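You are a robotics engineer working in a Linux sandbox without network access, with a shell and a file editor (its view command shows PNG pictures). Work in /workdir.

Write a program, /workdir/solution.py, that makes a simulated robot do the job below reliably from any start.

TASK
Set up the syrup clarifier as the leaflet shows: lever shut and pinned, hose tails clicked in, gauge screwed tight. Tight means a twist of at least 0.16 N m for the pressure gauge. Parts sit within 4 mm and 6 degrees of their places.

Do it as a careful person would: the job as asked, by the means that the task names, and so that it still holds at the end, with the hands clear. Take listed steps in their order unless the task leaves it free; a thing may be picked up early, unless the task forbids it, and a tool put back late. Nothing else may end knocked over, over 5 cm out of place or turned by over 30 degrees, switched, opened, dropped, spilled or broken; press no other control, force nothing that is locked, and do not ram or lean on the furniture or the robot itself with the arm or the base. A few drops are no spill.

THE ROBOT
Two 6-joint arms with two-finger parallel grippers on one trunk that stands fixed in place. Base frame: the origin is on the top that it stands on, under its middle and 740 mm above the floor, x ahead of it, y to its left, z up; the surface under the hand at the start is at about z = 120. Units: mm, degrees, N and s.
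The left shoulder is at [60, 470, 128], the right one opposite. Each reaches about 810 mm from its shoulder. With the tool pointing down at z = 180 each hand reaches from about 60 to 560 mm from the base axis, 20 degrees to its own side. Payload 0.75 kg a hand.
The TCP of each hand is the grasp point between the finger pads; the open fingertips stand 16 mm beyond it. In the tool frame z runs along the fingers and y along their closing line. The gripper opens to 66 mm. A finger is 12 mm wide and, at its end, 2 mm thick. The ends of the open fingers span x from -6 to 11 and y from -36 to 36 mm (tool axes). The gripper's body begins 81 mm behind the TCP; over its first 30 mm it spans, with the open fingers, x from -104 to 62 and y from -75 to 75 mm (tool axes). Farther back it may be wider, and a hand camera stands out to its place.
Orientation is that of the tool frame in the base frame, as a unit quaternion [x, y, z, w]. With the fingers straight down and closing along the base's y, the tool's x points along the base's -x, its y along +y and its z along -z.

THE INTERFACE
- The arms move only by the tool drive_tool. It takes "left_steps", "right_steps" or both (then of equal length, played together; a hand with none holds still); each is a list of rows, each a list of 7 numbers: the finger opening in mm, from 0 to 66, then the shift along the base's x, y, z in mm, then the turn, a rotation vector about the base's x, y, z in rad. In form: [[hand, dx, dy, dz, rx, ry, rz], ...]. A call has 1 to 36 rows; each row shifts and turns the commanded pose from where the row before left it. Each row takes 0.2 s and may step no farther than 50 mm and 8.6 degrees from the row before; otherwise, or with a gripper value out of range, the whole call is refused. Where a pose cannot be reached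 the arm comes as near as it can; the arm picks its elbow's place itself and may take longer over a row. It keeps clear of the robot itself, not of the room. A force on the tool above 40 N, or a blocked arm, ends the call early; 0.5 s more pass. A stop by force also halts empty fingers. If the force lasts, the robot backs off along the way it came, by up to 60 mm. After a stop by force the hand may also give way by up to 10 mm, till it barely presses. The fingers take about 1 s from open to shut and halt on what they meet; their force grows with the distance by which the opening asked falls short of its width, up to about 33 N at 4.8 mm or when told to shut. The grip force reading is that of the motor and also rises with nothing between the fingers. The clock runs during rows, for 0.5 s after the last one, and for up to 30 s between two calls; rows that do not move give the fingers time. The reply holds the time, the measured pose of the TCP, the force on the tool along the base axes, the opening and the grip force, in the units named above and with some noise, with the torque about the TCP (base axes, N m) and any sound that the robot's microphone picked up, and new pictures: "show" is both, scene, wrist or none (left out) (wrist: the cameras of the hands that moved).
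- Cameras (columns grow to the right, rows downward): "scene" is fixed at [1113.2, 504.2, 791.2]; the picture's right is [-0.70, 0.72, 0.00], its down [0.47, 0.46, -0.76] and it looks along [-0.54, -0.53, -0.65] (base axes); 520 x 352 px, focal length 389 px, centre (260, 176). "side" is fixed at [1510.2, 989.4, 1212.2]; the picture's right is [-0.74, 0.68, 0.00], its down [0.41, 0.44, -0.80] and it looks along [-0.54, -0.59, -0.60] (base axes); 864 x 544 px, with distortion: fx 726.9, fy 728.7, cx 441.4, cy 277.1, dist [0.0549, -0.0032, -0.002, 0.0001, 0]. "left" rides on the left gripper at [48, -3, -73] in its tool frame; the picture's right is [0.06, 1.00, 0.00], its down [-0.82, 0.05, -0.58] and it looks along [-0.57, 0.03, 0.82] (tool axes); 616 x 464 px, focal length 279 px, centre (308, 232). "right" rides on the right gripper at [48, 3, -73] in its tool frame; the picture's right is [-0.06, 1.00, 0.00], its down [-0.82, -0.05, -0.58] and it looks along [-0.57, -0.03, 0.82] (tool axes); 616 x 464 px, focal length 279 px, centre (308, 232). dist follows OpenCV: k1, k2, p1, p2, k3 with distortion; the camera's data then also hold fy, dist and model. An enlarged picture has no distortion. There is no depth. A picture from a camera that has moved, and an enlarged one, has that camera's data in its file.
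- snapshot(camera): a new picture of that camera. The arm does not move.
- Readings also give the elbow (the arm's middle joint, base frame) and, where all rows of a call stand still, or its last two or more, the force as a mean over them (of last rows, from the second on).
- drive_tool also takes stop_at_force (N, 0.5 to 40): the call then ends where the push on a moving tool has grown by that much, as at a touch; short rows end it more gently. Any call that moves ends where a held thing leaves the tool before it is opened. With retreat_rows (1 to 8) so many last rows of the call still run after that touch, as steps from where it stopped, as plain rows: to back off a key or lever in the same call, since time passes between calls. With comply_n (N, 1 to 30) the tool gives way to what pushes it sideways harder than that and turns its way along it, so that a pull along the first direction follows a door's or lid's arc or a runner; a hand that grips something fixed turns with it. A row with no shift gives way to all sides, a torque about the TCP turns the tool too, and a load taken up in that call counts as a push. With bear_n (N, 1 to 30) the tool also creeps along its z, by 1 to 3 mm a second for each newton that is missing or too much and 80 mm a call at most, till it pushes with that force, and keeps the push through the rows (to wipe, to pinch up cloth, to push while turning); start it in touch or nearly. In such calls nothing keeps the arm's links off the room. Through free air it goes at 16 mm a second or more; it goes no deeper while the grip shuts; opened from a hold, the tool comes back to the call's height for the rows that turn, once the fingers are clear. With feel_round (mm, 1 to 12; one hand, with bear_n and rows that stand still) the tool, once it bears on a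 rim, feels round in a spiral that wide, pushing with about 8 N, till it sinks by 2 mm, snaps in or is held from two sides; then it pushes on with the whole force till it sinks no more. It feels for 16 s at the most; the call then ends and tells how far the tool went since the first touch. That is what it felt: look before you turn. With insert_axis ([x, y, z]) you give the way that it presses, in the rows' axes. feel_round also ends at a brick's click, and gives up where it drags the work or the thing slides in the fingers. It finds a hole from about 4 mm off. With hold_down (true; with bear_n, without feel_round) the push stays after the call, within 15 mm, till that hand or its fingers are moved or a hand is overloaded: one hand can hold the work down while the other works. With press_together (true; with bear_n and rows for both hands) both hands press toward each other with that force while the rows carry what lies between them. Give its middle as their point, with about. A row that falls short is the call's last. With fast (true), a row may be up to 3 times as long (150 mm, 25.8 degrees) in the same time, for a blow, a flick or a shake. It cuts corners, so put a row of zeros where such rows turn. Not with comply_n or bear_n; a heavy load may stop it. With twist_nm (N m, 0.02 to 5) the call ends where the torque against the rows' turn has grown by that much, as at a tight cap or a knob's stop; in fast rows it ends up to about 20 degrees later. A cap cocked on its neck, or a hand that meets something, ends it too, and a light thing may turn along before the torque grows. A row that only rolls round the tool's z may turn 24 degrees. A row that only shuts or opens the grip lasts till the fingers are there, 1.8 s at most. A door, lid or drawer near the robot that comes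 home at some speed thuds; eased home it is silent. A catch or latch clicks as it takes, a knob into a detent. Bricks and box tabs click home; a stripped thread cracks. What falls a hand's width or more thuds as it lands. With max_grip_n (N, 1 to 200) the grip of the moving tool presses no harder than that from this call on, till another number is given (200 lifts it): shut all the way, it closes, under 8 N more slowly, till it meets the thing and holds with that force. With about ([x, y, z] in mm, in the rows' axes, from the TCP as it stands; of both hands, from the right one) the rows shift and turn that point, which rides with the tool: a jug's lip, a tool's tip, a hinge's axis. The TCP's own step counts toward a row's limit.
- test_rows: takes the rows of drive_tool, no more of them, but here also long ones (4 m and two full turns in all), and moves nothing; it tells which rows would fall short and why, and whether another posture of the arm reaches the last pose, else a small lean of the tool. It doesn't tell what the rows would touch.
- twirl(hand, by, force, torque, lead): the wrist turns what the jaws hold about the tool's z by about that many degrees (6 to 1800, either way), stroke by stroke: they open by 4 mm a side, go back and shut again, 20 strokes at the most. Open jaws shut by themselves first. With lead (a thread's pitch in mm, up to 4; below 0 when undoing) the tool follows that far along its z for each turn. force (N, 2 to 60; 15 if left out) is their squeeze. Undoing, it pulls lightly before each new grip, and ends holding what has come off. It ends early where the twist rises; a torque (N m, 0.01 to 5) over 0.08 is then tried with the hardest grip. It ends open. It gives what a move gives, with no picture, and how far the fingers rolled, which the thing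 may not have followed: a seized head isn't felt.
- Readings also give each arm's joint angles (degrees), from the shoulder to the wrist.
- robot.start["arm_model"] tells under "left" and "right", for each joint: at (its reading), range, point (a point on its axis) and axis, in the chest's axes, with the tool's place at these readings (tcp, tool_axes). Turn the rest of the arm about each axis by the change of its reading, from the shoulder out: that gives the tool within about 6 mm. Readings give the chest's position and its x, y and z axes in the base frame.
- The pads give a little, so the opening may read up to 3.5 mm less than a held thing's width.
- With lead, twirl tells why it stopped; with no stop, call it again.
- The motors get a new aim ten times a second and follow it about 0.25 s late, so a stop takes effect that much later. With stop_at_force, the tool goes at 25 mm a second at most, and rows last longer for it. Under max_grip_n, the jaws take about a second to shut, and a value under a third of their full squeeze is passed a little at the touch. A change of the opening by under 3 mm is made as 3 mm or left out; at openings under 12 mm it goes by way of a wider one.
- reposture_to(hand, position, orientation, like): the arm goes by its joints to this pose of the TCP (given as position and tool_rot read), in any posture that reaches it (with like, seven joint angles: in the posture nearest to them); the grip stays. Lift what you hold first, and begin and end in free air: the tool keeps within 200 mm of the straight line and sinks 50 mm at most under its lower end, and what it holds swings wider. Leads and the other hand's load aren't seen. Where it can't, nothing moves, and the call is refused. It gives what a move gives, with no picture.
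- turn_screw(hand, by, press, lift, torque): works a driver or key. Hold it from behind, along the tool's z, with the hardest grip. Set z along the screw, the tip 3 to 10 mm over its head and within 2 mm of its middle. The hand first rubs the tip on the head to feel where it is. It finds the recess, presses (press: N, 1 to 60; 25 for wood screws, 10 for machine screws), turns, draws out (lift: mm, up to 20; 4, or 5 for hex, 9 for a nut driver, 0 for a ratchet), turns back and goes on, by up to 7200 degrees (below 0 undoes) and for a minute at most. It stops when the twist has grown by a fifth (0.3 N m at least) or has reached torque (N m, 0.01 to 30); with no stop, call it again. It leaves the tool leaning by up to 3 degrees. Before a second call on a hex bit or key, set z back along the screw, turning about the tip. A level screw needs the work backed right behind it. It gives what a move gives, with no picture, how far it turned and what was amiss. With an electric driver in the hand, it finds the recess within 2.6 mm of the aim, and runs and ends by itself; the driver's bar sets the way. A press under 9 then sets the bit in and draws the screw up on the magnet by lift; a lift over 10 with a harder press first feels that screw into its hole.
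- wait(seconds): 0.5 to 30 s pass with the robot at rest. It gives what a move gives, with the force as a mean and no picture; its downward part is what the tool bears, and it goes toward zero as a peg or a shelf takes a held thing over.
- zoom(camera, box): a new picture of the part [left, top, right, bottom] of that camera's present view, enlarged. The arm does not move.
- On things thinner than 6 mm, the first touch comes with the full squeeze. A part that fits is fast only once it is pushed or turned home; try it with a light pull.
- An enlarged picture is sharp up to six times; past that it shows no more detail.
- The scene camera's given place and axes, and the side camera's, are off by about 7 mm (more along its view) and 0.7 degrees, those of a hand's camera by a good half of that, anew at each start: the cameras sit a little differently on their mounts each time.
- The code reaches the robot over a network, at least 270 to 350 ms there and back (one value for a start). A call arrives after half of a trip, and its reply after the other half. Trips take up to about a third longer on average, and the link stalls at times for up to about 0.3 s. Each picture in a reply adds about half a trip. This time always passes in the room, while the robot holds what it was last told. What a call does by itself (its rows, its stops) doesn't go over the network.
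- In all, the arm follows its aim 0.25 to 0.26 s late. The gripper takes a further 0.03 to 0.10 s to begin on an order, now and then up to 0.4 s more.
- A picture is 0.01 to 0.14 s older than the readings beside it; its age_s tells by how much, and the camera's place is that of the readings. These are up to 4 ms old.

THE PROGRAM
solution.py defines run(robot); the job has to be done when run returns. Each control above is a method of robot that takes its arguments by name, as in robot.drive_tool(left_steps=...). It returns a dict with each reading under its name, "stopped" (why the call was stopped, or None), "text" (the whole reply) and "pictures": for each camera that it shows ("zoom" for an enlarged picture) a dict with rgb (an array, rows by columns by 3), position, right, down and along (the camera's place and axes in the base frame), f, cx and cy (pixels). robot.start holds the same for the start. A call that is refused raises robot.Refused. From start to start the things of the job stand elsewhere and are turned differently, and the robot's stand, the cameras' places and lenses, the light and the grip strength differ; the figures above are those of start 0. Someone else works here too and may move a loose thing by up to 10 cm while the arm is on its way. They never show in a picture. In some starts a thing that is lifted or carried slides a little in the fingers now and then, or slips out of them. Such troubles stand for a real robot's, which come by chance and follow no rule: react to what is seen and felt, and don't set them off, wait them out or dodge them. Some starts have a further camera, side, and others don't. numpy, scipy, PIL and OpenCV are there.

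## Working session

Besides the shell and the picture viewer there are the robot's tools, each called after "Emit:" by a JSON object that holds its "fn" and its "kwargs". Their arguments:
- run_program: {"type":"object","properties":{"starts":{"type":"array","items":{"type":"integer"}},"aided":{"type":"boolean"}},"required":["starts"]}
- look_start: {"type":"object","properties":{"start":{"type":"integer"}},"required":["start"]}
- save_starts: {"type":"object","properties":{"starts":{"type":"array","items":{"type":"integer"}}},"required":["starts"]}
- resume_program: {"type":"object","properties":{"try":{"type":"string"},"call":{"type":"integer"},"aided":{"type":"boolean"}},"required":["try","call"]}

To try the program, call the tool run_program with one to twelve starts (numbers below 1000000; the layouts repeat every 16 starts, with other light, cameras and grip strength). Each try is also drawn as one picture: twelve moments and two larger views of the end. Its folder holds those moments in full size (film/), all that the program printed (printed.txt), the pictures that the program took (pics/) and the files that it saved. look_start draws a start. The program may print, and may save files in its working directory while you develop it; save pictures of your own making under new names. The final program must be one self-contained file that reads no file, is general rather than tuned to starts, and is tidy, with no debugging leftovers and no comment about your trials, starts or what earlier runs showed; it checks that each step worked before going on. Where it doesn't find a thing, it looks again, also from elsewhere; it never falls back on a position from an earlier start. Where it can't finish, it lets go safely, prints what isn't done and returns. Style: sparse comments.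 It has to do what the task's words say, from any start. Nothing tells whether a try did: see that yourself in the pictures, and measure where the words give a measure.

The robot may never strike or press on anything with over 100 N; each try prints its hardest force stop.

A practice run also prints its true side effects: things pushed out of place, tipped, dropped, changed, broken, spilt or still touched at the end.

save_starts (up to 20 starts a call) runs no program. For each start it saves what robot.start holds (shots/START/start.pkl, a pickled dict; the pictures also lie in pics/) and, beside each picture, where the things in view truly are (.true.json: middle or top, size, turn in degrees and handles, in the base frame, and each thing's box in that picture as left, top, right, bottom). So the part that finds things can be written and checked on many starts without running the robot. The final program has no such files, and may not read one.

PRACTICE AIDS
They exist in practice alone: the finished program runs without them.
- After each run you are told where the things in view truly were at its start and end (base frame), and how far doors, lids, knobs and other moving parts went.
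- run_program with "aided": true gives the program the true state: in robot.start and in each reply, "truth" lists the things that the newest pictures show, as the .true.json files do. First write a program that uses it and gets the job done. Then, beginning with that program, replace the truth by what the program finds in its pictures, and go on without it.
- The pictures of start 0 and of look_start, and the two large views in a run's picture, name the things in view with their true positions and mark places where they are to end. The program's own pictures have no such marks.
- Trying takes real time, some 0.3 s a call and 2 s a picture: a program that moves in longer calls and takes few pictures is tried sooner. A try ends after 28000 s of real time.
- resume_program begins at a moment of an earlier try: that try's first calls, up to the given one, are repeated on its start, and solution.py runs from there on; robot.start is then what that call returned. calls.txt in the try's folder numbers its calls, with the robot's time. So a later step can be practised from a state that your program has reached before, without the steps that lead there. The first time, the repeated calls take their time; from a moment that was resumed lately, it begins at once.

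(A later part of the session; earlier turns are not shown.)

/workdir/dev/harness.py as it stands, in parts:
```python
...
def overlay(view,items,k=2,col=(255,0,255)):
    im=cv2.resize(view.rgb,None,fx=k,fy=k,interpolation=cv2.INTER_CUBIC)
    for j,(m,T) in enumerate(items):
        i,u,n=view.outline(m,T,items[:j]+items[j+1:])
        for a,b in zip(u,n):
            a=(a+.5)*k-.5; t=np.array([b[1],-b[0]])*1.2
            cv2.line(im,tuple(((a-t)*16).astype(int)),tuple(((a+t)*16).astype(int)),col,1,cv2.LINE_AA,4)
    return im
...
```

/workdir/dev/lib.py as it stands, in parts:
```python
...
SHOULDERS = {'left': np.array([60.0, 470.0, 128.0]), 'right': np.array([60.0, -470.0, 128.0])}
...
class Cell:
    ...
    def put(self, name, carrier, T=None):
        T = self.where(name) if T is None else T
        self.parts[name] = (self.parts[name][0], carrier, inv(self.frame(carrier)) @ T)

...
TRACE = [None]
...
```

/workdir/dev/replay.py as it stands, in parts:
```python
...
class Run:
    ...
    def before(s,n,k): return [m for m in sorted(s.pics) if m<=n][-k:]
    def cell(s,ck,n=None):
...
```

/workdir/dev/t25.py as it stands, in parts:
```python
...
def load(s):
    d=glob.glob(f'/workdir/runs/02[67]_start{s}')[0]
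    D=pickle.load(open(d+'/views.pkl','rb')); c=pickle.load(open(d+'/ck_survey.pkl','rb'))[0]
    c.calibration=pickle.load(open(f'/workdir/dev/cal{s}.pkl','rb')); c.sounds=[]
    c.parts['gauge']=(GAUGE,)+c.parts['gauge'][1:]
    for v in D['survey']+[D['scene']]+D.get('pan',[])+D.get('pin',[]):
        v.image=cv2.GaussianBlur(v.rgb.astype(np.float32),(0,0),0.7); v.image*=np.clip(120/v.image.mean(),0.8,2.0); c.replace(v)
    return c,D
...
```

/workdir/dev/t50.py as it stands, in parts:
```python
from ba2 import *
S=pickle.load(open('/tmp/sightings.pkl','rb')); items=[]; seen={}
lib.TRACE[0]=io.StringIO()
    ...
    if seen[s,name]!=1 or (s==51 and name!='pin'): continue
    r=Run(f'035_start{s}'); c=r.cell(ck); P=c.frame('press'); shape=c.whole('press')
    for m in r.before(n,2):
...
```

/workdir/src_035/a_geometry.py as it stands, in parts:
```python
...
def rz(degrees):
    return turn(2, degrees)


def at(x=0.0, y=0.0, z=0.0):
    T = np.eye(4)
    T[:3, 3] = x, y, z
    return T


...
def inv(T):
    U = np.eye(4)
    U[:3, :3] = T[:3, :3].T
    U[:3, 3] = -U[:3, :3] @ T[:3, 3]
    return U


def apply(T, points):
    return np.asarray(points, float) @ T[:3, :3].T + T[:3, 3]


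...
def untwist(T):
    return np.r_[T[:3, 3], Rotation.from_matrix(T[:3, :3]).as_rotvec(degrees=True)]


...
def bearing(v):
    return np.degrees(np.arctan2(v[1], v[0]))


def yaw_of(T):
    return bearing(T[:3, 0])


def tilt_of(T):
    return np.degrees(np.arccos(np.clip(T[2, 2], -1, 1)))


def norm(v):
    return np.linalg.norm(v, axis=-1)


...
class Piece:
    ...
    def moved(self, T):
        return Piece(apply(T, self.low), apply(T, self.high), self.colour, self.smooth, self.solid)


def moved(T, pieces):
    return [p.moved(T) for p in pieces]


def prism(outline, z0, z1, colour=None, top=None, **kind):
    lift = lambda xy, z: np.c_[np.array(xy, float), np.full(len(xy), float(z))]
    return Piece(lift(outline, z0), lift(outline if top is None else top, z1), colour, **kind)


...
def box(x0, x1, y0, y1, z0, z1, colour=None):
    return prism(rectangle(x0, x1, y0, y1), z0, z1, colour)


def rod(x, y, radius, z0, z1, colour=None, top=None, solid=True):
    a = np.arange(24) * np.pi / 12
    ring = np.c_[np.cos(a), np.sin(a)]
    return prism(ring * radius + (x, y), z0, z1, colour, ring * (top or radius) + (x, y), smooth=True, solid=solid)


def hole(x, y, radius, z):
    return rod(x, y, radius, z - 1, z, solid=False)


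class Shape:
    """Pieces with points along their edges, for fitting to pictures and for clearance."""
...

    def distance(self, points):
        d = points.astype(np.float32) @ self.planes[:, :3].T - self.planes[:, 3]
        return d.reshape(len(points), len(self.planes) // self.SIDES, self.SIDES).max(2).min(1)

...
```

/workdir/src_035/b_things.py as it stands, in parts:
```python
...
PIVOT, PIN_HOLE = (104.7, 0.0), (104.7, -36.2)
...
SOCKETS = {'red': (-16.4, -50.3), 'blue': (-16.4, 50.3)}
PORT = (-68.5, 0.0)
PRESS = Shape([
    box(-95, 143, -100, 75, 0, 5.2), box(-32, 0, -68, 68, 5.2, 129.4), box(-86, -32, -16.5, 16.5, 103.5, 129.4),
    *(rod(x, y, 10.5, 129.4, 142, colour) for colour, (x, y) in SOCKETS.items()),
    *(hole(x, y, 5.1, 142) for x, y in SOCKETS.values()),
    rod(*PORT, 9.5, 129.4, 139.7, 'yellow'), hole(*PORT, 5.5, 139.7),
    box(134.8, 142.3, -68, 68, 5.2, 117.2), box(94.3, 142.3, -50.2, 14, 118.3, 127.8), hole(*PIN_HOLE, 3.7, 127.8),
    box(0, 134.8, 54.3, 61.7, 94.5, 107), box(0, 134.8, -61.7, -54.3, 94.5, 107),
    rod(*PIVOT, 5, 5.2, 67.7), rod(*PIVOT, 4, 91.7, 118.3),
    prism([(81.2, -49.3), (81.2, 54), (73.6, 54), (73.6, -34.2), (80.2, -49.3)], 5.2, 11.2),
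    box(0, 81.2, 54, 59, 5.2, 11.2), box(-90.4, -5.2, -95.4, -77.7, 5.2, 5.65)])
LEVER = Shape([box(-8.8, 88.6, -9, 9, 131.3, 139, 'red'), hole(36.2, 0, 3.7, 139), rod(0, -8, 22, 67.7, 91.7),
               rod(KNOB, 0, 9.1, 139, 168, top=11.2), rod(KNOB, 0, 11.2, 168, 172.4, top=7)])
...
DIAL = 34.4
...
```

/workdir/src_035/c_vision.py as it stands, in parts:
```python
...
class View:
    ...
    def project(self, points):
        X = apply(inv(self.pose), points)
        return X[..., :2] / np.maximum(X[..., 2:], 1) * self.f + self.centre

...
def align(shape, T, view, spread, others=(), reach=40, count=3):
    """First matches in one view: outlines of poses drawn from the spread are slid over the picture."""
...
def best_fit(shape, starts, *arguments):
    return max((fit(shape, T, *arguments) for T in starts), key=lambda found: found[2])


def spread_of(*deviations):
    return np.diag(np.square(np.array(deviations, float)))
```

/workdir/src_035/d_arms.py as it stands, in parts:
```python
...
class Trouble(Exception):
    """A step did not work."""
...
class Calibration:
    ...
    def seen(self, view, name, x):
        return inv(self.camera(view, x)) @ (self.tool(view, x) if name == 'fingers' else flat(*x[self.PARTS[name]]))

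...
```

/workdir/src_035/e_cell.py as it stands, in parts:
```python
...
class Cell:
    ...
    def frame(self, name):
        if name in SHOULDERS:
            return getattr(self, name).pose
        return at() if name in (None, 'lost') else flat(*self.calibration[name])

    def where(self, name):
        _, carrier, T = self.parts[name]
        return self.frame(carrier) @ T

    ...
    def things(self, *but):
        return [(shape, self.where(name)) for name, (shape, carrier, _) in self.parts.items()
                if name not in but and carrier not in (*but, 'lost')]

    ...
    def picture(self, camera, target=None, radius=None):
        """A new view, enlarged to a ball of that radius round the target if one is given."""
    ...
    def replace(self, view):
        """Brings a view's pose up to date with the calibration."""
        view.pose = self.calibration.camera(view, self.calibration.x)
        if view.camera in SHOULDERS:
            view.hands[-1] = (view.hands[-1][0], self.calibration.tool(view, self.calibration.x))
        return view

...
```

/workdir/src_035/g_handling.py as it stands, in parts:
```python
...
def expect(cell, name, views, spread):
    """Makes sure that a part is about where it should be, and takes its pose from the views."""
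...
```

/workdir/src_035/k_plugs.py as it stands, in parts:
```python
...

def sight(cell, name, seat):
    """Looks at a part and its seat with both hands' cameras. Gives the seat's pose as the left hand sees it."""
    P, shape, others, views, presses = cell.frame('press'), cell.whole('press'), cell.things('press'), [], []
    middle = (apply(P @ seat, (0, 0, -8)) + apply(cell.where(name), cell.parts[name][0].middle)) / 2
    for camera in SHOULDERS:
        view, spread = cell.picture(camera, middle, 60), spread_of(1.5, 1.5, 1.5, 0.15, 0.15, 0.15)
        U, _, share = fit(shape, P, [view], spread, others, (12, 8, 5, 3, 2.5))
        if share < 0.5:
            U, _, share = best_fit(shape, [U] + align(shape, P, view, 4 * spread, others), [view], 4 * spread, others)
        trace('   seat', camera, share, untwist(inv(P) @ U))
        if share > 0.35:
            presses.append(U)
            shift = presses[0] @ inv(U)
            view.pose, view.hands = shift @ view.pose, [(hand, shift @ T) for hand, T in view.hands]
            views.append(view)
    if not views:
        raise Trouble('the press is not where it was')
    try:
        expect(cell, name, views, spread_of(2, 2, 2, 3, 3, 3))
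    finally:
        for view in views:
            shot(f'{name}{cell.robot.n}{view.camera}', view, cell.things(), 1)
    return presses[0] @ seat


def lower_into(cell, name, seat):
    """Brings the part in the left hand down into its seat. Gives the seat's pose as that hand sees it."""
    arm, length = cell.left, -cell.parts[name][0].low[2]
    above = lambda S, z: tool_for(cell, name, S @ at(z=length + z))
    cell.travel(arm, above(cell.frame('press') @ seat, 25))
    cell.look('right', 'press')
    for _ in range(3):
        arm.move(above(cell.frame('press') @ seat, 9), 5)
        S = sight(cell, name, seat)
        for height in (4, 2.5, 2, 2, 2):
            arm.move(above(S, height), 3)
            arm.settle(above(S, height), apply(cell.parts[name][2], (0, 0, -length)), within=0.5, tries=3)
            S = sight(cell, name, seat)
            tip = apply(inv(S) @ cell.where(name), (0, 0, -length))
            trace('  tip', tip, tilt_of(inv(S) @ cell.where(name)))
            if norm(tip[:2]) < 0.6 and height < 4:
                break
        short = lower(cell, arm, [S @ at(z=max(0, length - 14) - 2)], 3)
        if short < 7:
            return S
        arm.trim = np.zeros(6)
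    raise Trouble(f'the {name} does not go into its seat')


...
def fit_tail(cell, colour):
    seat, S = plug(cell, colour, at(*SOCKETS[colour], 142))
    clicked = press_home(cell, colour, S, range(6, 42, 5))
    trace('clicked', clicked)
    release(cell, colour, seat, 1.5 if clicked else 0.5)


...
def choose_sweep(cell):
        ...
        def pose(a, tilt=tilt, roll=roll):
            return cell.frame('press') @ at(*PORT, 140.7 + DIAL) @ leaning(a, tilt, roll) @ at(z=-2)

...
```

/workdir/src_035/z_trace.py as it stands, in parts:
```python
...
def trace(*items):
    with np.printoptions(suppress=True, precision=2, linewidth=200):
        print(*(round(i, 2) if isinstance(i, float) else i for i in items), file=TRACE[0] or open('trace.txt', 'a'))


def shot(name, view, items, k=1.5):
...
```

View /workdir/pics/a.png

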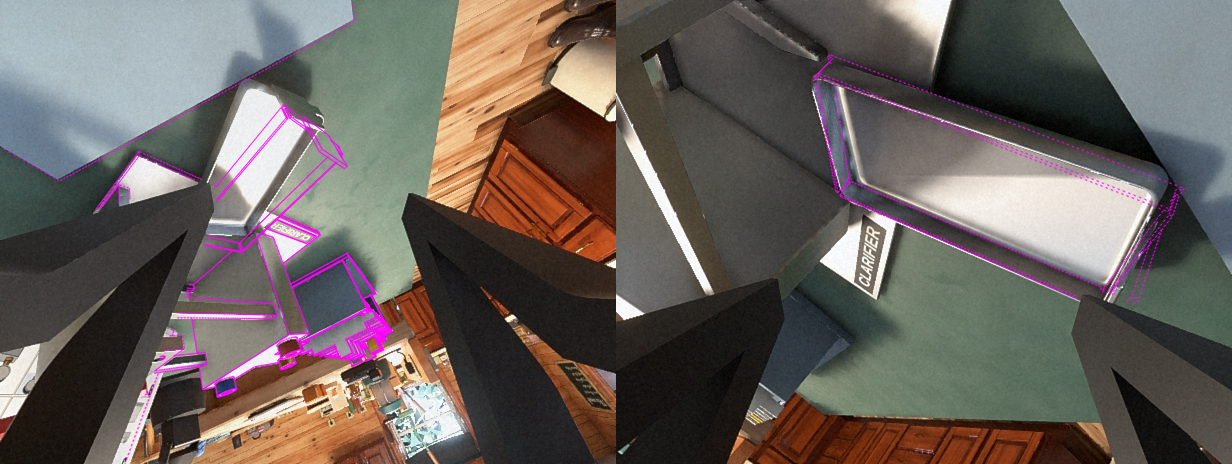

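```bash
cd /workdir; python3 - <<'E'
import re
p='src/b_things.py'; s=open(p).read()
old=s[s.index('PRESS = Shape(['):s.index('LEVER = Shape(')]
new='''PRESS = Shape([
    box(-94.6, 143.5, -99.8, 73.5, 0, 5.2), box(-32.4, 0, -67.4, 67.4, 5.2, 129.6), box(-85.9, -32.4, -15.8, 15.8, 103.4, 129.6),
    *(rod(x, y, 10.5, 129.6, SOCKET_TOP, colour) for colour, (x, y) in SOCKETS.items()),
    *(hole(x, y, 6.1, SOCKET_TOP) for x, y in SOCKETS.values()),
    rod(*PORT, 9.6, 129.6, PORT_TOP, 'yellow'), hole(*PORT, 5.6, PORT_TOP),
    box(134.6, 142.3, -68, 68, 5.2, 117.1), box(94.4, 142.3, -50.2, 14, 117.8, 127.5), hole(*PIN_HOLE, 3.7, 127.5),
    box(0, 134.6, 54.3, 61.6, 94.4, 106.6), box(0, 134.6, -61.6, -54.3, 94.4, 106.6),
    rod(*PIVOT, 5, 5.2, 67.7), rod(*PIVOT, 4, 91.7, 117.8),
    prism([(81.2, -49.3), (81.2, 54), (73.6, 54), (73.6, -34.2), (80.2, -49.3)], 5.2, 11.2),
    box(0, 81.2, 54, 59, 5.2, 11.2), box(-90.4, -5.2, -95.3, -77.6, 5.2, 5.65)])
'''
s=s.replace(old,new).replace("PORT = (-68.5, 0.0)\n","PORT = (-68.7, 0.0)\nSOCKET_TOP, PORT_TOP = 141.8, 139.0\n")
open(p,'w').write(s)
p='src/a_geometry.py'; s=open(p).read()
s=s.replace('''    def distance(self, points):
        d = points''','''    def within(self, radius):
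        """Keeps only the edges near the origin."""
        near = norm(self.points) < radius
        for name in ('points', 'along', 'face1', 'face2', 'smooth'):
            setattr(self, name, getattr(self, name)[near])
        return self

    def distance(self, points):
        d = points''')
open(p,'w').write(s)
p='src/k_plugs.py'; s=open(p).read()
old=s[s.index('def sight('):s.index('def lower_into(')]
new='''def see_mouth(cell, view, seat):
    """The seat's pose in one view: first by the whole press, then by the edges round the mouth alone. None if it isn't seen."""
    S, others = cell.frame('press') @ seat, cell.things('press')
    whole = Shape(moved(inv(seat), cell.whole('press').pieces))
    spread = spread_of(3, 3, 3, 0.5, 0.5, 0.5)
    U, _, share = best_fit(whole, [S] + align(whole, S, view, spread, others), [view], spread, others, (12, 8, 5, 4, 3))
    mouth = Shape(moved(inv(seat), PRESS.pieces + moved(cell.parts['lever'][2], LEVER.pieces)), 0.8).within(24)
    ray = inv(U)[:3] @ view.pose[:, 3]
    spread = spread_of(1.5, 1.5, 1.5, 0.05, 0.05, 0.05)
    spread[:3, :3] -= 2 * np.outer(ray, ray) / (ray @ ray)
    others = [(shape, U @ inv(S) @ T) for shape, T in cell.things('lever', 'left', 'right') if shape is not PRESS] + cell.things('press')
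    V, _, near = best_fit(mouth, [U] + align(mouth, U, view, spread, others, 14), [view], spread, others, (8, 6, 4, 3))
    trace('   seat', view.camera, share, untwist(inv(S) @ U), near, untwist(inv(U) @ V)[:3])
    return V if near > 0.45 else U if share > 0.45 else None


def sight(cell, name, seat):
    """Looks at a part and its seat with both hands' cameras. Gives the seat's pose as the left hand sees it."""
    middle = (apply(cell.frame('press') @ seat, (0, 0, -8)) + apply(cell.where(name), cell.parts[name][0].middle)) / 2
    views, seats = [], []
    for camera in SHOULDERS:
        view = cell.picture(camera, middle, 60)
        S = see_mouth(cell, view, seat)
        if S is not None:
            seats.append(S)
            shift = seats[0] @ inv(S)
            view.pose, view.hands = shift @ view.pose, [(hand, shift @ T) for hand, T in view.hands]
            views.append(view)
    if not views:
        raise Trouble('the press is not where it was')
    try:
        expect(cell, name, views, spread_of(2, 2, 2, 3, 3, 3))
    finally:
        for view in views:
            shot(f'{name}{cell.robot.n}{view.camera}', view, cell.things(), 1)
    return seats[0]


'''
s=s.replace(old,new)
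s=s.replace("at(*SOCKETS[colour], 142)","at(*SOCKETS[colour], SOCKET_TOP)").replace("139.7","PORT_TOP").replace("140.7 + DIAL","PORT_TOP + 1.5 + DIAL")
open(p,'w').write(s)
E
python3 dev/build.py; cd dev; cat > t52.py <<'E'
from replay import *
import re
S=pickle.load(open('/tmp/sightings.pkl','rb')); starts=list(map(int,sys.argv[2:])); out=[]; last=None
for s,name,n,ck in S:
    if s not in starts or (s==51 and name=='red'): continue
    if last!=(s,name):
        r=Run(f'035_start{s}'); c=r.cell(ck); c.shapes={}; lastn=-99; last=(s,name); print('==',s,name)
        seat={'pin':at(*apply(c.parts['lever'][2],(36.2,0,139))),'red':at(*SOCKETS['red'],SOCKET_TOP),'blue':at(*SOCKETS['blue'],SOCKET_TOP),'gauge':at(*PORT,PORT_TOP)}[name]
    r.at(c,n); shape=c.parts[name][0]; L=-shape.low[2]; P=c.frame('press'); held=c.left.width<shape.high[1]*2+3
    if held and (n-lastn>25 or c.parts[name][1]!='left'):
        X=P@seat@at(z=L+9); X=X@rz(bearing(c.left.pose[:3,1])-90-yaw_of(X)); c.put(name,'left',X)
    elif not held:
        X=P@seat; c.put(name,'press',X@rz(yaw_of(c.where(name))-yaw_of(X)))
    lastn=n; q=[r.view(c,m) for m in r.before(n,2)]; views=list(q)
    c.picture=lambda *a: q.pop(0); lib.TRACE[0]=t=io.StringIO(); lib.shot=lambda *a: None; t0=time.time()
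    try: Sx=sight(c,name,seat)
    except Trouble as e: print(n,e,t.getvalue().replace('\n',' | ')); continue
    X=inv(Sx)@c.where(name); tip=apply(X,(0,0,-L)); tool=apply(inv(P@seat),c.left.pose[:3,3])
    tx=t.getvalue(); seats=re.findall(r'seat (\w)\w+ ([\d.]+) \[.*?\] ([\d.]+) (\[.*?\])',tx)
    print(n,'H' if held else 'FREE','tip',tip.round(1),'tip-tool',(tip-tool).round(1),f'tilt {tilt_of(X):.1f}',*[f'{a} {b} {d}' for a,b,d,e in seats],'part',*re.findall(r'refit \w+ ([\d.]+)',tx),f'{time.time()-t0:.1f}s',flush=True)
    out.append(dict(s=s,name=name,n=n,held=held,X=c.where(name),S=Sx,seat=seat,views=views if len(out)%3==0 or not held else None,others=[(sh,Sx@inv(P@seat)@T) for sh,T in c.things(name)]))
    if out[-1]['views']:
        for v in views: v.image=v.image.astype(np.uint8)
pickle.dump(out,open(f'/tmp/sight{sys.argv[1]}.pkl','wb'))
E
OMP_NUM_THREADS=1 OPENBLAS_NUM_THREADS=1 python3 t52.py a 50 53 > /tmp/a.txt 2>&1 & OMP_NUM_THREADS=1 OPENBLAS_NUM_THREADS=1 python3 t52.py b 57 59 > /tmp/b.txt 2>&1; wait; cat /tmp/a.txt
```

```text
== 50 pin
596 H tip [1.9 1.1 9.4] tip-tool [ -7.    0.2 -42.6] tilt 2.2 l 0.63 0.95 r 0.55 0.97 part 0.31 0.51 2.8s
602 H tip [ 0.6 -0.8  5.1] tip-tool [ -6.6   0.3 -41.9] tilt 2.9 l 0.61 0.93 r 0.55 0.89 part 0.52 2.6s
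608 H tip [ 0.3 -0.1  1.3] tip-tool [ -6.7   0.7 -41.3] tilt 0.8 l 0.63 0.96 r 0.51 0.9 part 0.6 2.6s
613 H tip [1.7 2.7 7.7] tip-tool [ -6.2   0.1 -41.2] tilt 1.7 l 0.61 0.95 r 0.54 0.95 part 0.52 2.5s
619 H tip [-2.1  2.5  0.6] tip-tool [ -9.1   1.2 -42.1] tilt 1.5 l 0.65 0.9 r 0.54 0.93 part 0.48 0.5 2.7s
625 H tip [-0.3 -1.1  2.8] tip-tool [ -6.7   0.4 -41.1] tilt 1.0 l 0.59 0.9 r 0.56 0.88 part 0.7 2.6s
631 H tip [0.7 0.7 2.6] tip-tool [ -5.9   0.1 -41.4] tilt 0.6 l 0.62 0.89 r 0.54 0.9 part 0.43 0.66 2.8s
636 H tip [0.9 0.1 2. ] tip-tool [ -5.5  -0.1 -41.4] tilt 1.5 l 0.62 0.9 r 0.55 0.9 part 0.78 2.5s
654 FREE tip [ -0.1  -0.  -24.1] tip-tool [-42.    3.3 -72.2] tilt 0.5 l 0.62 0.97 r 0.51 0.96 part 0.7 2.9s
== 50 red
669 H tip [-0.4  3.8  8.9] tip-tool [ -9.4   2.8 -30.6] tilt 1.0 l 0.68 0.79 r 0.64 0.8 part 0.5 0.53 2.7s
675 H tip [-1.1  0.7  5.9] tip-tool [ -9.1   2.2 -29.9] tilt 2.0 l 0.63 0.77 r 0.63 0.75 part 0.71 2.3s
681 H tip [-0.4  0.   3.2] tip-tool [ -8.4   3.  -30.5] tilt 0.7 l 0.64 0.78 r 0.63 0.74 part 0.7 2.4s
687 H tip [-3.5  0.4  4. ] tip-tool [-11.2   1.6 -31. ] tilt 1.7 l 0.66 0.67 r 0.6 0.74 part 0.51 2.5s
693 H tip [-2.   0.4  5.3] tip-tool [-11.3   1.2 -31. ] tilt 0.8 l 0.64 0.68 r 0.63 0.78 part 0.47 0.47 2.7s
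699 H tip [2.7 2.2 1.4] tip-tool [ -7.6   3.6 -30.6] tilt 1.0 l 0.61 0.72 r 0.62 0.8 part 0.55 2.5s
705 H tip [2.5 2.  8.7] tip-tool [ -8.5   2.8 -29.3] tilt 2.1 l 0.63 0.77 r 0.61 0.82 part 0.52 2.5s
711 H tip [ 2.8 -0.7  2.6] tip-tool [ -6.9   2.1 -31.6] tilt 1.0 l 0.64 0.76 r 0.62 0.8 part 0.62 2.5s
717 H tip [2.7 1.2 3.1] tip-tool [ -6.8   2.8 -30.6] tilt 0.7 l 0.66 0.81 r 0.6 0.74 part 0.77 2.5s
723 H tip [3.2 1.9 8.2] tip-tool [ -6.9   2.5 -31. ] tilt 1.1 l 0.68 0.75 r 0.64 0.78 part 0.76 2.5s
729 H tip [0.7 2.  4.7] tip-tool [ -7.5   3.  -30.9] tilt 0.4 l 0.65 0.8 r 0.63 0.71 part 0.73 2.5s
732 H tip [0.8 0.  2.3] tip-tool [ -6.7   3.  -31. ] tilt 0.9 l 0.64 0.79 r 0.62 0.81 part 0.68 2.6s
738 H tip [1.6 1.5 5.2] tip-tool [ -7.1   2.2 -31.1] tilt 0.9 l 0.65 0.8 r 0.62 0.71 part 0.74 2.5s
744 H tip [-2.4  2.1  3.5] tip-tool [-10.    2.6 -31.7] tilt 1.2 l 0.67 0.68 r 0.63 0.74 part 0.53 2.7s
750 H tip [0.9 1.3 2.8] tip-tool [ -7.2   2.9 -30.5] tilt 0.2 l 0.63 0.8 r 0.59 0.71 part 0.62 2.8s
== 53 pin
525 H tip [-2.2  0.5 10.2] tip-tool [-11.1   4.2 -35.6] tilt 0.7 l 0.56 0.99 r 0.65 0.9 part 0.74 3.0s
531 H tip [-0.2  0.6  5.3] tip-tool [-10.9   4.2 -34.3] tilt 0.4 l 0.57 1.0 r 0.64 0.88 part 0.68 2.6s
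537 H tip [-0.2  0.   1.9] tip-tool [-10.8   3.8 -34.5] tilt 0.3 l 0.56 0.97 r 0.63 0.88 part 0.74 2.6s
543 H tip [0.8 3.8 2.7] tip-tool [-10.9   4.4 -34.2] tilt 1.2 l 0.57 0.96 r 0.64 0.84 part 0.75 2.6s
549 H tip [2.1 1.9 0.7] tip-tool [-10.3   3.5 -35.2] tilt 0.9 l 0.54 0.98 r 0.65 0.89 part 0.62 2.6s
554 H tip [0.1 0.9 2. ] tip-tool [-10.8   3.5 -35.8] tilt 0.4 l 0.55 0.96 r 0.65 0.87 part 0.82 2.6s
571 FREE tip [ -0.1  -0.4 -24.4] tip-tool [-49.7  20.1 -53.8] tilt 0.3 l 0.48 1.0 r 0.58 0.85 part 0.57 3.1s
== 53 red
587 H tip [-2.1 -1.1  9. ] tip-tool [ -7.3  -3.4 -32.2] tilt 0.6 l 0.61 0.66 r 0.59 0.96 part 0.47 0.46 2.9s
593 H tip [ 3.2 -1.2  3.5] tip-tool [ -6.7  -3.6 -31.5] tilt 1.5 l 0.6 0.53 r 0.59 0.91 part 0.51 2.6s
599 H tip [ 3.7 -1.7  1.3] tip-tool [ -7.3  -3.2 -30.6] tilt 2.2 l 0.62 0.61 r 0.55 0.86 part 0.59 2.5s
605 H tip [3.  0.3 0.9] tip-tool [ -7.2  -3.1 -29.8] tilt 2.2 l 0.59 0.6 r 0.58 0.91 part 0.54 2.6s
611 H tip [3.8 0.1 2.9] tip-tool [ -7.   -2.2 -30. ] tilt 2.9 l 0.55 0.74 r 0.55 0.87 part 0.52 2.5s
617 H tip [ 0.6 -2.5  9.1] tip-tool [ -7.9  -1.9 -29.4] tilt 2.3 l 0.64 0.79 r 0.64 0.94 part 0.63 2.7s
623 H tip [-1.1  1.3  2.7] tip-tool [-10.   -2.7 -30.4] tilt 0.3 l 0.57 0.56 r 0.56 0.92 part 0.46 0.47 2.9s
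629 H tip [0.1 2.8 2.4] tip-tool [-10.2  -1.3 -30.3] tilt 0.9 l 0.57 0.55 r 0.57 0.88 part 0.5 0.49 3.2s
635 H tip [-0.4 -1.1  2.4] tip-tool [-10.1  -2.7 -30.8] tilt 0.3 l 0.6 0.54 r 0.58 0.96 part 0.51 2.6s
641 H tip [-0.7  0.4  2.6] tip-tool [-10.4  -2.  -30.3] tilt 0.3 l 0.58 0.56 r 0.56 0.91 part 0.48 0.49 2.8s
646 H tip [-0.1 -0.1  8.8] tip-tool [ -8.   -1.5 -29.5] tilt 0.9 l 0.62 0.81 r 0.6 0.94 part 0.6 2.5s
651 H tip [-0.3  0.7  2.9] tip-tool [ -9.8  -1.9 -31.4] tilt 0.3 l 0.59 0.55 r 0.58 0.92 part 0.49 0.49 2.7s
657 H tip [-0.2  0.6  3.5] tip-tool [-10.8  -2.4 -29.5] tilt 0.4 l 0.63 0.61 r 0.59 0.93 part 0.2 0.48 2.4s
663 H tip [-1.   1.2 -0.1] tip-tool [-10.4  -1.8 -30.5] tilt 0.8 l 0.62 0.55 r 0.57 0.9 part 0.54 2.4s
669 H tip [ 2.4  1.3 -0.2] tip-tool [ -7.4  -1.4 -31.3] tilt 0.6 l 0.59 0.62 r 0.55 0.88 part 0.3 0.63 2.6s
686 FREE tip [ -1.7  -0.4 -10.2] tip-tool [-44.6  -5.3 -55.4] tilt 1.0 l 0.48 0.57 r 0.57 0.78 part 0.51 2.7s
713 H tip [ 0.5  0.4 11.6] tip-tool [ -6.9  -1.5 -29.5] tilt 0.6 l 0.63 0.81 r 0.56 0.78 part 0.22 0.58 2.6s
718 H tip [-0.1  1.1  4.7] tip-tool [ -7.9  -0.3 -29.6] tilt 2.8 l 0.6 0.81 r 0.53 0.79 part 0.69 2.4s
724 H tip [-1.6  0.9  2.7] tip-tool [ -9.5  -1.8 -30.6] tilt 1.1 l 0.59 0.56 r 0.55 0.83 part 0.5 2.3s
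730 H tip [-0.1 -1.   8.7] tip-tool [ -6.6  -1.4 -29.2] tilt 0.9 l 0.61 0.77 r 0.55 0.84 part 0.62 2.4s
736 H tip [-0.3  0.4  4.3] tip-tool [ -7.1  -0.8 -30.1] tilt 1.3 l 0.59 0.78 r 0.54 0.79 part 0.57 2.3s
742 H tip [-1.3  0.8  3.3] tip-tool [-10.2  -1.4 -30.6] tilt 2.2 l 0.6 0.56 r 0.54 0.81 part 0.5 0.5 2.5s
748 H tip [ 0.8  1.7 -0.7] tip-tool [ -7.  -1. -30.] tilt 0.4 l 0.59 0.78 r 0.54 0.8 part 0.65 2.3s
754 H tip [0.8 0.9 4.4] tip-tool [ -6.9  -1.8 -29.6] tilt 1.1 l 0.58 0.8 r 0.54 0.81 part 0.72 2.2s
761 H tip [-1.2 -0.   9.3] tip-tool [ -7.2  -1.9 -28.3] tilt 1.8 l 0.59 0.72 r 0.57 0.78 part 0.67 2.3s
767 H tip [-0.5  1.2  7. ] tip-tool [ -7.4  -1.  -29.3] tilt 1.8 l 0.63 0.8 r 0.55 0.84 part 0.72 2.3s
773 H tip [1.8 1.8 2.4] tip-tool [ -6.8  -1.7 -29.8] tilt 0.4 l 0.58 0.76 r 0.53 0.83 part 0.68 2.3s
779 H tip [2.4 0.8 1.4] tip-tool [ -5.5  -1.7 -30.4] tilt 0.4 l 0.56 0.79 r 0.54 0.82 part 0.66 2.4s
794 FREE tip [ -1.5  -0.6 -10. ] tip-tool [-42.2  -8.3 -60.3] tilt 2.2 l 0.47 0.67 r 0.52 0.89 part 0.35 0.63 3.1s
== 53 blue
809 H tip [1.2 1.9 9.1] tip-tool [ -4.   -1.5 -31.3] tilt 2.2 l 0.6 0.89 r 0.61 0.84 part 0.28 0.55 3.2s
815 H tip [2.7 1.1 2.7] tip-tool [ -3.9  -1.1 -31. ] tilt 2.0 l 0.62 0.88 r 0.58 0.79 part 0.63 2.6s
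821 H tip [3.3 1.8 4.5] tip-tool [ -4.3  -1.5 -30.5] tilt 1.7 l 0.61 0.85 r 0.61 0.8 part 0.6 2.7s
827 H tip [1.2 0.5 3.1] tip-tool [ -4.2  -0.8 -31.1] tilt 1.4 l 0.61 0.89 r 0.6 0.77 part 0.59 2.7s
833 H tip [ 2.5 -1.7  1.4] tip-tool [ -3.8  -0.6 -30.9] tilt 2.0 l 0.59 0.85 r 0.59 0.78 part 0.54 2.7s
839 H tip [ 2.5 -1.1  2.9] tip-tool [ -4.3  -1.  -30.9] tilt 1.6 l 0.6 0.88 r 0.6 0.75 part 0.59 2.6s
853 FREE tip [  0.4  -0.3 -11.4] tip-tool [-33.8  -7.6 -65.2] tilt 0.6 l 0.53 0.76 r 0.54 0.73 part 0.47 0.58 3.3s
== 53 gauge
869 H tip [0.9 1.  5.7] tip-tool [ -4.3  -1.2 -54.2] tilt 0.8 l 0.69 0.74 r 0.6 0.6 part 0.29 0.56 2.7s
```

```bash
cd /workdir/dev; cat > t53.py <<'E'
from replay import *
S=pickle.load(open('/tmp/sightings.pkl','rb')); ims=[]
for a in sys.argv[1:]:
    s,n,k=map(int,a.split(':')); _,name,_,ck=next(e for e in S if e[0]==s and e[2]==n)
    r=Run(f'035_start{s}'); c=r.cell(ck); c.shapes={}; r.at(c,n)
    seat={'pin':at(*apply(c.parts['lever'][2],(36.2,0,139))),'red':at(*SOCKETS['red'],SOCKET_TOP),'blue':at(*SOCKETS['blue'],SOCKET_TOP),'gauge':at(*PORT,PORT_TOP)}[name]
    shape=c.parts[name][0]; c.put(name,'left',c.frame('press')@seat@at(z=3-shape.low[2]))
    v=r.view(c,r.before(n,2)[k]); V=see_mouth(c,v,seat)
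    mouth = Shape(moved(inv(seat), PRESS.pieces + moved(c.parts['lever'][2], LEVER.pieces)), 0.8).within(24)
    oth=[(sh,V@inv(c.frame('press')@seat)@T) for sh,T in c.things('lever','left') if sh is not PRESS]
    im=overlay(v,[(mouth,V)]+oth,2,(0,255,255)); u=(v.project(V[:3,3])*2).astype(int); im=np.pad(im,((300,300),(300,300),(0,0)))[u[1]+80:u[1]+520,u[0]+50:u[0]+550]; ims.append(im)
while len(ims)%3: ims.append(ims[0]*0)
cv2.imwrite('/workdir/pics/a.png',np.vstack([np.hstack(ims[i:i+3]) for i in range(0,len(ims),3)])[...,::-1])
E
python3 t53.py 53:623:0 53:617:0 53:686:0 50:687:0 50:717:0 53:869:0; cat /tmp/b.txt | cut -c1-120
```

```text
   seat left 0.57 [ 4.04  1.58  1.29 -0.13 -0.22  0.94] 0.54 [-0.19 -0.24  0.27]
   seat left 0.63 [ 1.24  0.35 -0.06  0.25  0.18 -0.35] 0.83 [0.21 0.17 0.18]
   seat left 0.53 [ 3.26  1.24  0.85 -0.16  0.03  0.71] 0.42 [-0.16 -0.15  0.23]
   seat left 0.65 [ 2.13 -4.3  -0.13 -0.11 -0.19  0.88] 0.81 [-0.08  0.2  -0.01]
   seat left 0.65 [ 1.97 -4.31  0.06 -0.15 -0.12  0.84] 0.76 [-0.11  0.21  0.02]
   seat left 0.72 [ 1.41  0.37 -0.26 -0.06  0.06  0.01] 0.77 [ 0.02 -0.    0.05]
== 57 pin
564 H tip [-2.  -0.8 10.9] tip-tool [ -5.8  -0.1 -44.1] tilt 3.7 l 0.65 1.0 r 0.52 0.86 part 0.38 0.69 2.9s
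570 H tip [-1.7 -0.8  5.3] tip-tool [ -4.2   0.8 -42.9] tilt 1.9 l 0.68 0.99 r 0.53 0.88 part 0.73 2.4s
576 H tip [-1.   0.1  2.4] tip-tool [ -3.6   0.7 -43. ] tilt 0.6 l 0.71 0.99 r 0.52 0.86 part 0.77 2.5s
582 H tip [-0.4 -0.3  1. ] tip-tool [ -3.    0.7 -43.4] tilt 0.6 l 0.72 1.0 r 0.52 0.93 part 0.72 2.4s
599 FREE tip [  0.3   0.1 -24.2] tip-tool [-24.   -8.2 -80.6] tilt 0.3 l 0.61 1.0 r 0.52 0.92 part 0.72 2.7s
== 57 red
616 H tip [ 1.2  1.4 11. ] tip-tool [ -7.4  -2.3 -28.8] tilt 0.8 l 0.67 0.76 r 0.69 0.91 part 0.27 0.55 2.6s
622 H tip [-0.4  1.1  2.8] tip-tool [ -6.   -1.  -28.2] tilt 0.2 l 0.65 0.69 r 0.67 0.89 part 0.71 2.3s
628 H tip [-0.2  0.4 -0.3] tip-tool [ -6.7  -1.4 -28.5] tilt 0.4 l 0.67 0.69 r 0.69 0.89 part 0.67 2.3s
633 H tip [2.  1.2 4.8] tip-tool [ -6.1  -1.3 -27.9] tilt 0.3 l 0.68 0.72 r 0.68 0.89 part 0.57 2.3s
639 H tip [1.  0.4 0. ] tip-tool [ -6.3  -1.2 -28.5] tilt 0.4 l 0.66 0.69 r 0.68 0.89 part 0.68 2.2s
645 H tip [0.4 1.  1. ] tip-tool [ -6.9  -1.  -27.4] tilt 0.3 l 0.66 0.71 r 0.68 0.91 part 0.73 2.2s
651 H tip [0.2 0.6 1.8] tip-tool [ -6.8  -1.2 -29.1] tilt 1.2 l 0.65 0.7 r 0.67 0.86 part 0.31 0.54 2.5s
665 FREE tip [ -1.5  -1.  -10.8] tip-tool [-39.6 -18.1 -59.8] tilt 0.8 l 0.6 0.72 r 0.66 0.86 part 0.52 2.7s
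== 57 blue
682 the blue is not where it should be    seat left 0.65 [2.22 0.39 0.43 0.46 0.27 0.13] 0.9 [-0.39 -0.29 -0.24] |    se
688 the blue is not where it should be    seat left 0.64 [ 2.29  0.35  0.19  0.4  -0.12  0.19] 0.85 [-0.42 -0.3  -0.1 ] 
694 the blue is not where it should be    seat left 0.59 [ 2.01 -0.07 -0.51  0.12 -0.17  0.32] 0.76 [-0.48  0.05  0.11] 
700 the blue is not where it should be    seat left 0.6 [ 1.78 -0.16 -0.42  0.14 -0.18  0.29] 0.77 [-0.49  0.04  0.1 ] |
706 the blue is not where it should be    seat left 0.65 [ 1.86 -0.17 -0.36  0.4  -0.17  0.14] 0.78 [-0.33 -0.04 -0.02] 
712 H tip [ 1.   1.8 -0.7] tip-tool [ -3.1   1.2 -29.5] tilt 1.5 l 0.6 0.82 r 0.62 0.67 part 0.27 0.59 2.9s
726 FREE tip [ -0.1   0.1 -11.1] tip-tool [-31.4  -8.  -65.4] tilt 0.3 l 0.65 0.82 r 0.57 0.62 part 0.74 3.5s
== 57 gauge
750 H tip [-0.6  0.3  7.3] tip-tool [ -1.4  -1.9 -47.7] tilt 0.4 l 0.29 0.78 r 0.75 0.85 part 0.15 0.53 2.9s
756 H tip [-0.5 -3.   6. ] tip-tool [ -2.6  -0.9 -47.1] tilt 1.2 l 0.84 0.89 r 0.75 0.83 part 0.57 2.8s
762 H tip [-1.7  1.   6.9] tip-tool [ -3.5  -3.  -46. ] tilt 1.5 l 0.93 1.0 r 0.7 0.89 part 0.42 0.51 3.0s
768 H tip [-0.2 -1.8  1.6] tip-tool [ -3.1  -4.2 -46. ] tilt 2.2 l 0.9 0.92 r 0.7 0.91 part 0.55 2.9s
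774 H tip [-0.6 -2.1  2. ] tip-tool [ -4.   -3.5 -47.4] tilt 3.4 l 0.94 0.92 r 0.69 0.9 part 0.43 0.61 3.2s
785 H tip [ 1.2 -1.2  3.4] tip-tool [ -1.4  -2.2 -47.7] tilt 1.3 l 0.88 0.88 r 0.71 0.84 part 0.57 2.8s
791 H tip [ 1.  -1.7  3.7] tip-tool [ -1.1  -2.8 -48.8] tilt 4.9 l 0.89 0.81 r 0.74 0.91 part 0.38 0.43 3.2s
796 H tip [3.1 0.7 3.9] tip-tool [  1.4  -1.2 -47.5] tilt 5.2 l 0.77 0.8 r 0.72 0.79 part 0.31 0.48 3.0s
802 H tip [4.8 1.9 4. ] tip-tool [  1.1  -0.3 -46.6] tilt 4.8 l 0.82 0.78 r 0.73 0.93 part 0.49 0.49 3.3s
806 H tip [ 0.2 -1.   1.7] tip-tool [ -1.9  -3.  -48.2] tilt 2.8 l 0.96 0.83 r 0.72 0.91 part 0.42 0.44 3.0s
812 H tip [-2.1  0.3  3.7] tip-tool [ -1.7  -2.1 -48.3] tilt 2.4 l 0.89 0.93 r 0.73 0.92 part 0.52 2.6s
824 FREE tip [ 0.3 -0.7 -5.2] tip-tool [-33.6 -24.9 -70.2] tilt 1.1 l 0.48 0.77 r 0.61 0.86 part 0.54 3.7s
== 59 pin
538 H tip [-2.8 -0.8 12.1] tip-tool [ -3.   -1.2 -45.5] tilt 0.4 l 0.64 0.99 r 0.54 0.87 part 0.19 0.82 3.2s
544 H tip [0.2 1.3 3.1] tip-tool [ -3.6  -0.4 -45.2] tilt 1.2 l 0.69 0.97 r 0.53 0.87 part 0.66 2.8s
550 H tip [-1.6 -0.1  2.8] tip-tool [ -2.8  -0.6 -44.9] tilt 0.5 l 0.7 1.0 r 0.52 0.8 part 0.79 2.8s
556 H tip [ 1.2 -0.3  2. ] tip-tool [ -2.3  -0.4 -45. ] tilt 0.3 l 0.72 0.99 r 0.53 0.84 part 0.71 2.7s
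562 H tip [-0.1  0.6  2.3] tip-tool [ -3.2  -0.7 -45. ] tilt 0.6 l 0.71 0.99 r 0.55 0.88 part 0.73 2.7s
580 FREE tip [ -0.2   0.9 -24.3] tip-tool [-20.1  -4.7 -86.2] tilt 1.0 l 0.63 0.92 r 0.53 0.79 part 0.66 3.1s
== 59 red
598 H tip [-3.4 -2.3 10.7] tip-tool [ -6.8  -3.9 -29.6] tilt 2.8 l 0.74 0.8 r 0.62 0.77 part 0.27 0.58 3.3s
604 H tip [1.7 0.4 4.4] tip-tool [ -7.7  -2.9 -27.4] tilt 0.2 l 0.74 0.79 r 0.63 0.76 part 0.21 0.79 2.9s
610 H tip [-0.8 -0.3  0.2] tip-tool [ -7.5  -2.9 -29.2] tilt 0.4 l 0.73 0.81 r 0.61 0.74 part 0.36 0.6 2.8s
616 H tip [ 1.1 -0.4  0.9] tip-tool [ -6.7  -3.3 -29.1] tilt 0.5 l 0.74 0.77 r 0.61 0.75 part 0.79 2.6s
622 H tip [ 0.1 -1.2  5.1] tip-tool [ -7.2  -3.4 -28.8] tilt 0.6 l 0.75 0.85 r 0.63 0.82 part 0.7 2.5s
628 H tip [-0.6  0.4  5.1] tip-tool [ -8.2  -2.7 -28.8] tilt 2.1 l 0.77 0.85 r 0.62 0.82 part 0.71 2.6s
635 H tip [-2.7 -2.3 15.4] tip-tool [ -7.9  -3.2 -28.7] tilt 1.1 l 0.74 0.89 r 0.6 0.8 part 0.61 2.5s
641 H tip [-0.1  0.6  0.7] tip-tool [ -7.3  -2.9 -29.1] tilt 0.5 l 0.72 0.76 r 0.6 0.71 part 0.58 2.6s
647 H tip [-1.   0.   2.7] tip-tool [ -7.8  -3.1 -29. ] tilt 0.6 l 0.76 0.86 r 0.62 0.77 part 0.78 2.6s
653 H tip [-0.3  0.3  3.6] tip-tool [ -7.1  -3.4 -29.2] tilt 1.0 l 0.74 0.83 r 0.63 0.76 part 0.67 2.5s
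667 FREE tip [ 0.2 -0.2 -9.8] tip-tool [-33.5 -11.7 -66.7] tilt 0.5 l 0.62 0.77 r 0.52 0.73 part 0.47 0.84 3.2s
== 59 blue
684 H tip [-3.1 -0.7 12.2] tip-tool [ -6.3   0.5 -31.3] tilt 1.2 l 0.74 0.93 r 0.63 0.79 part 0.24 0.6 3.0s
690 H tip [-1.3 -0.9  5. ] tip-tool [ -6.3  -0.  -28.9] tilt 0.8 l 0.73 0.91 r 0.65 0.72 part 0.29 0.63 2.8s
696 H tip [2.5 0.6 2.4] tip-tool [ -6.1   0.5 -29.6] tilt 1.8 l 0.74 0.89 r 0.63 0.66 part 0.66 2.5s
702 H tip [ 2.2 -0.1  2.1] tip-tool [ -5.5   0.  -29.7] tilt 2.3 l 0.77 0.9 r 0.65 0.79 part 0.6 2.6s
708 H tip [-0.8 -0.6  2.4] tip-tool [ -8.7   0.2 -28.7] tilt 2.0 l 0.75 0.9 r 0.65 0.78 part 0.47 0.51 2.7s
725 FREE tip [ -1.1   0.1 -11.6] tip-tool [-38.    4.2 -65.9] tilt 0.7 l 0.69 0.9 r 0.66 0.73 part 0.57 3.1s
== 59 gauge
743 the gauge is not where it should be    seat left 0.94 [ 0.22  1.64 -2.05  0.05 -0.09  0.02] 0.97 [ 0.03 -0.01  0.  ]
```

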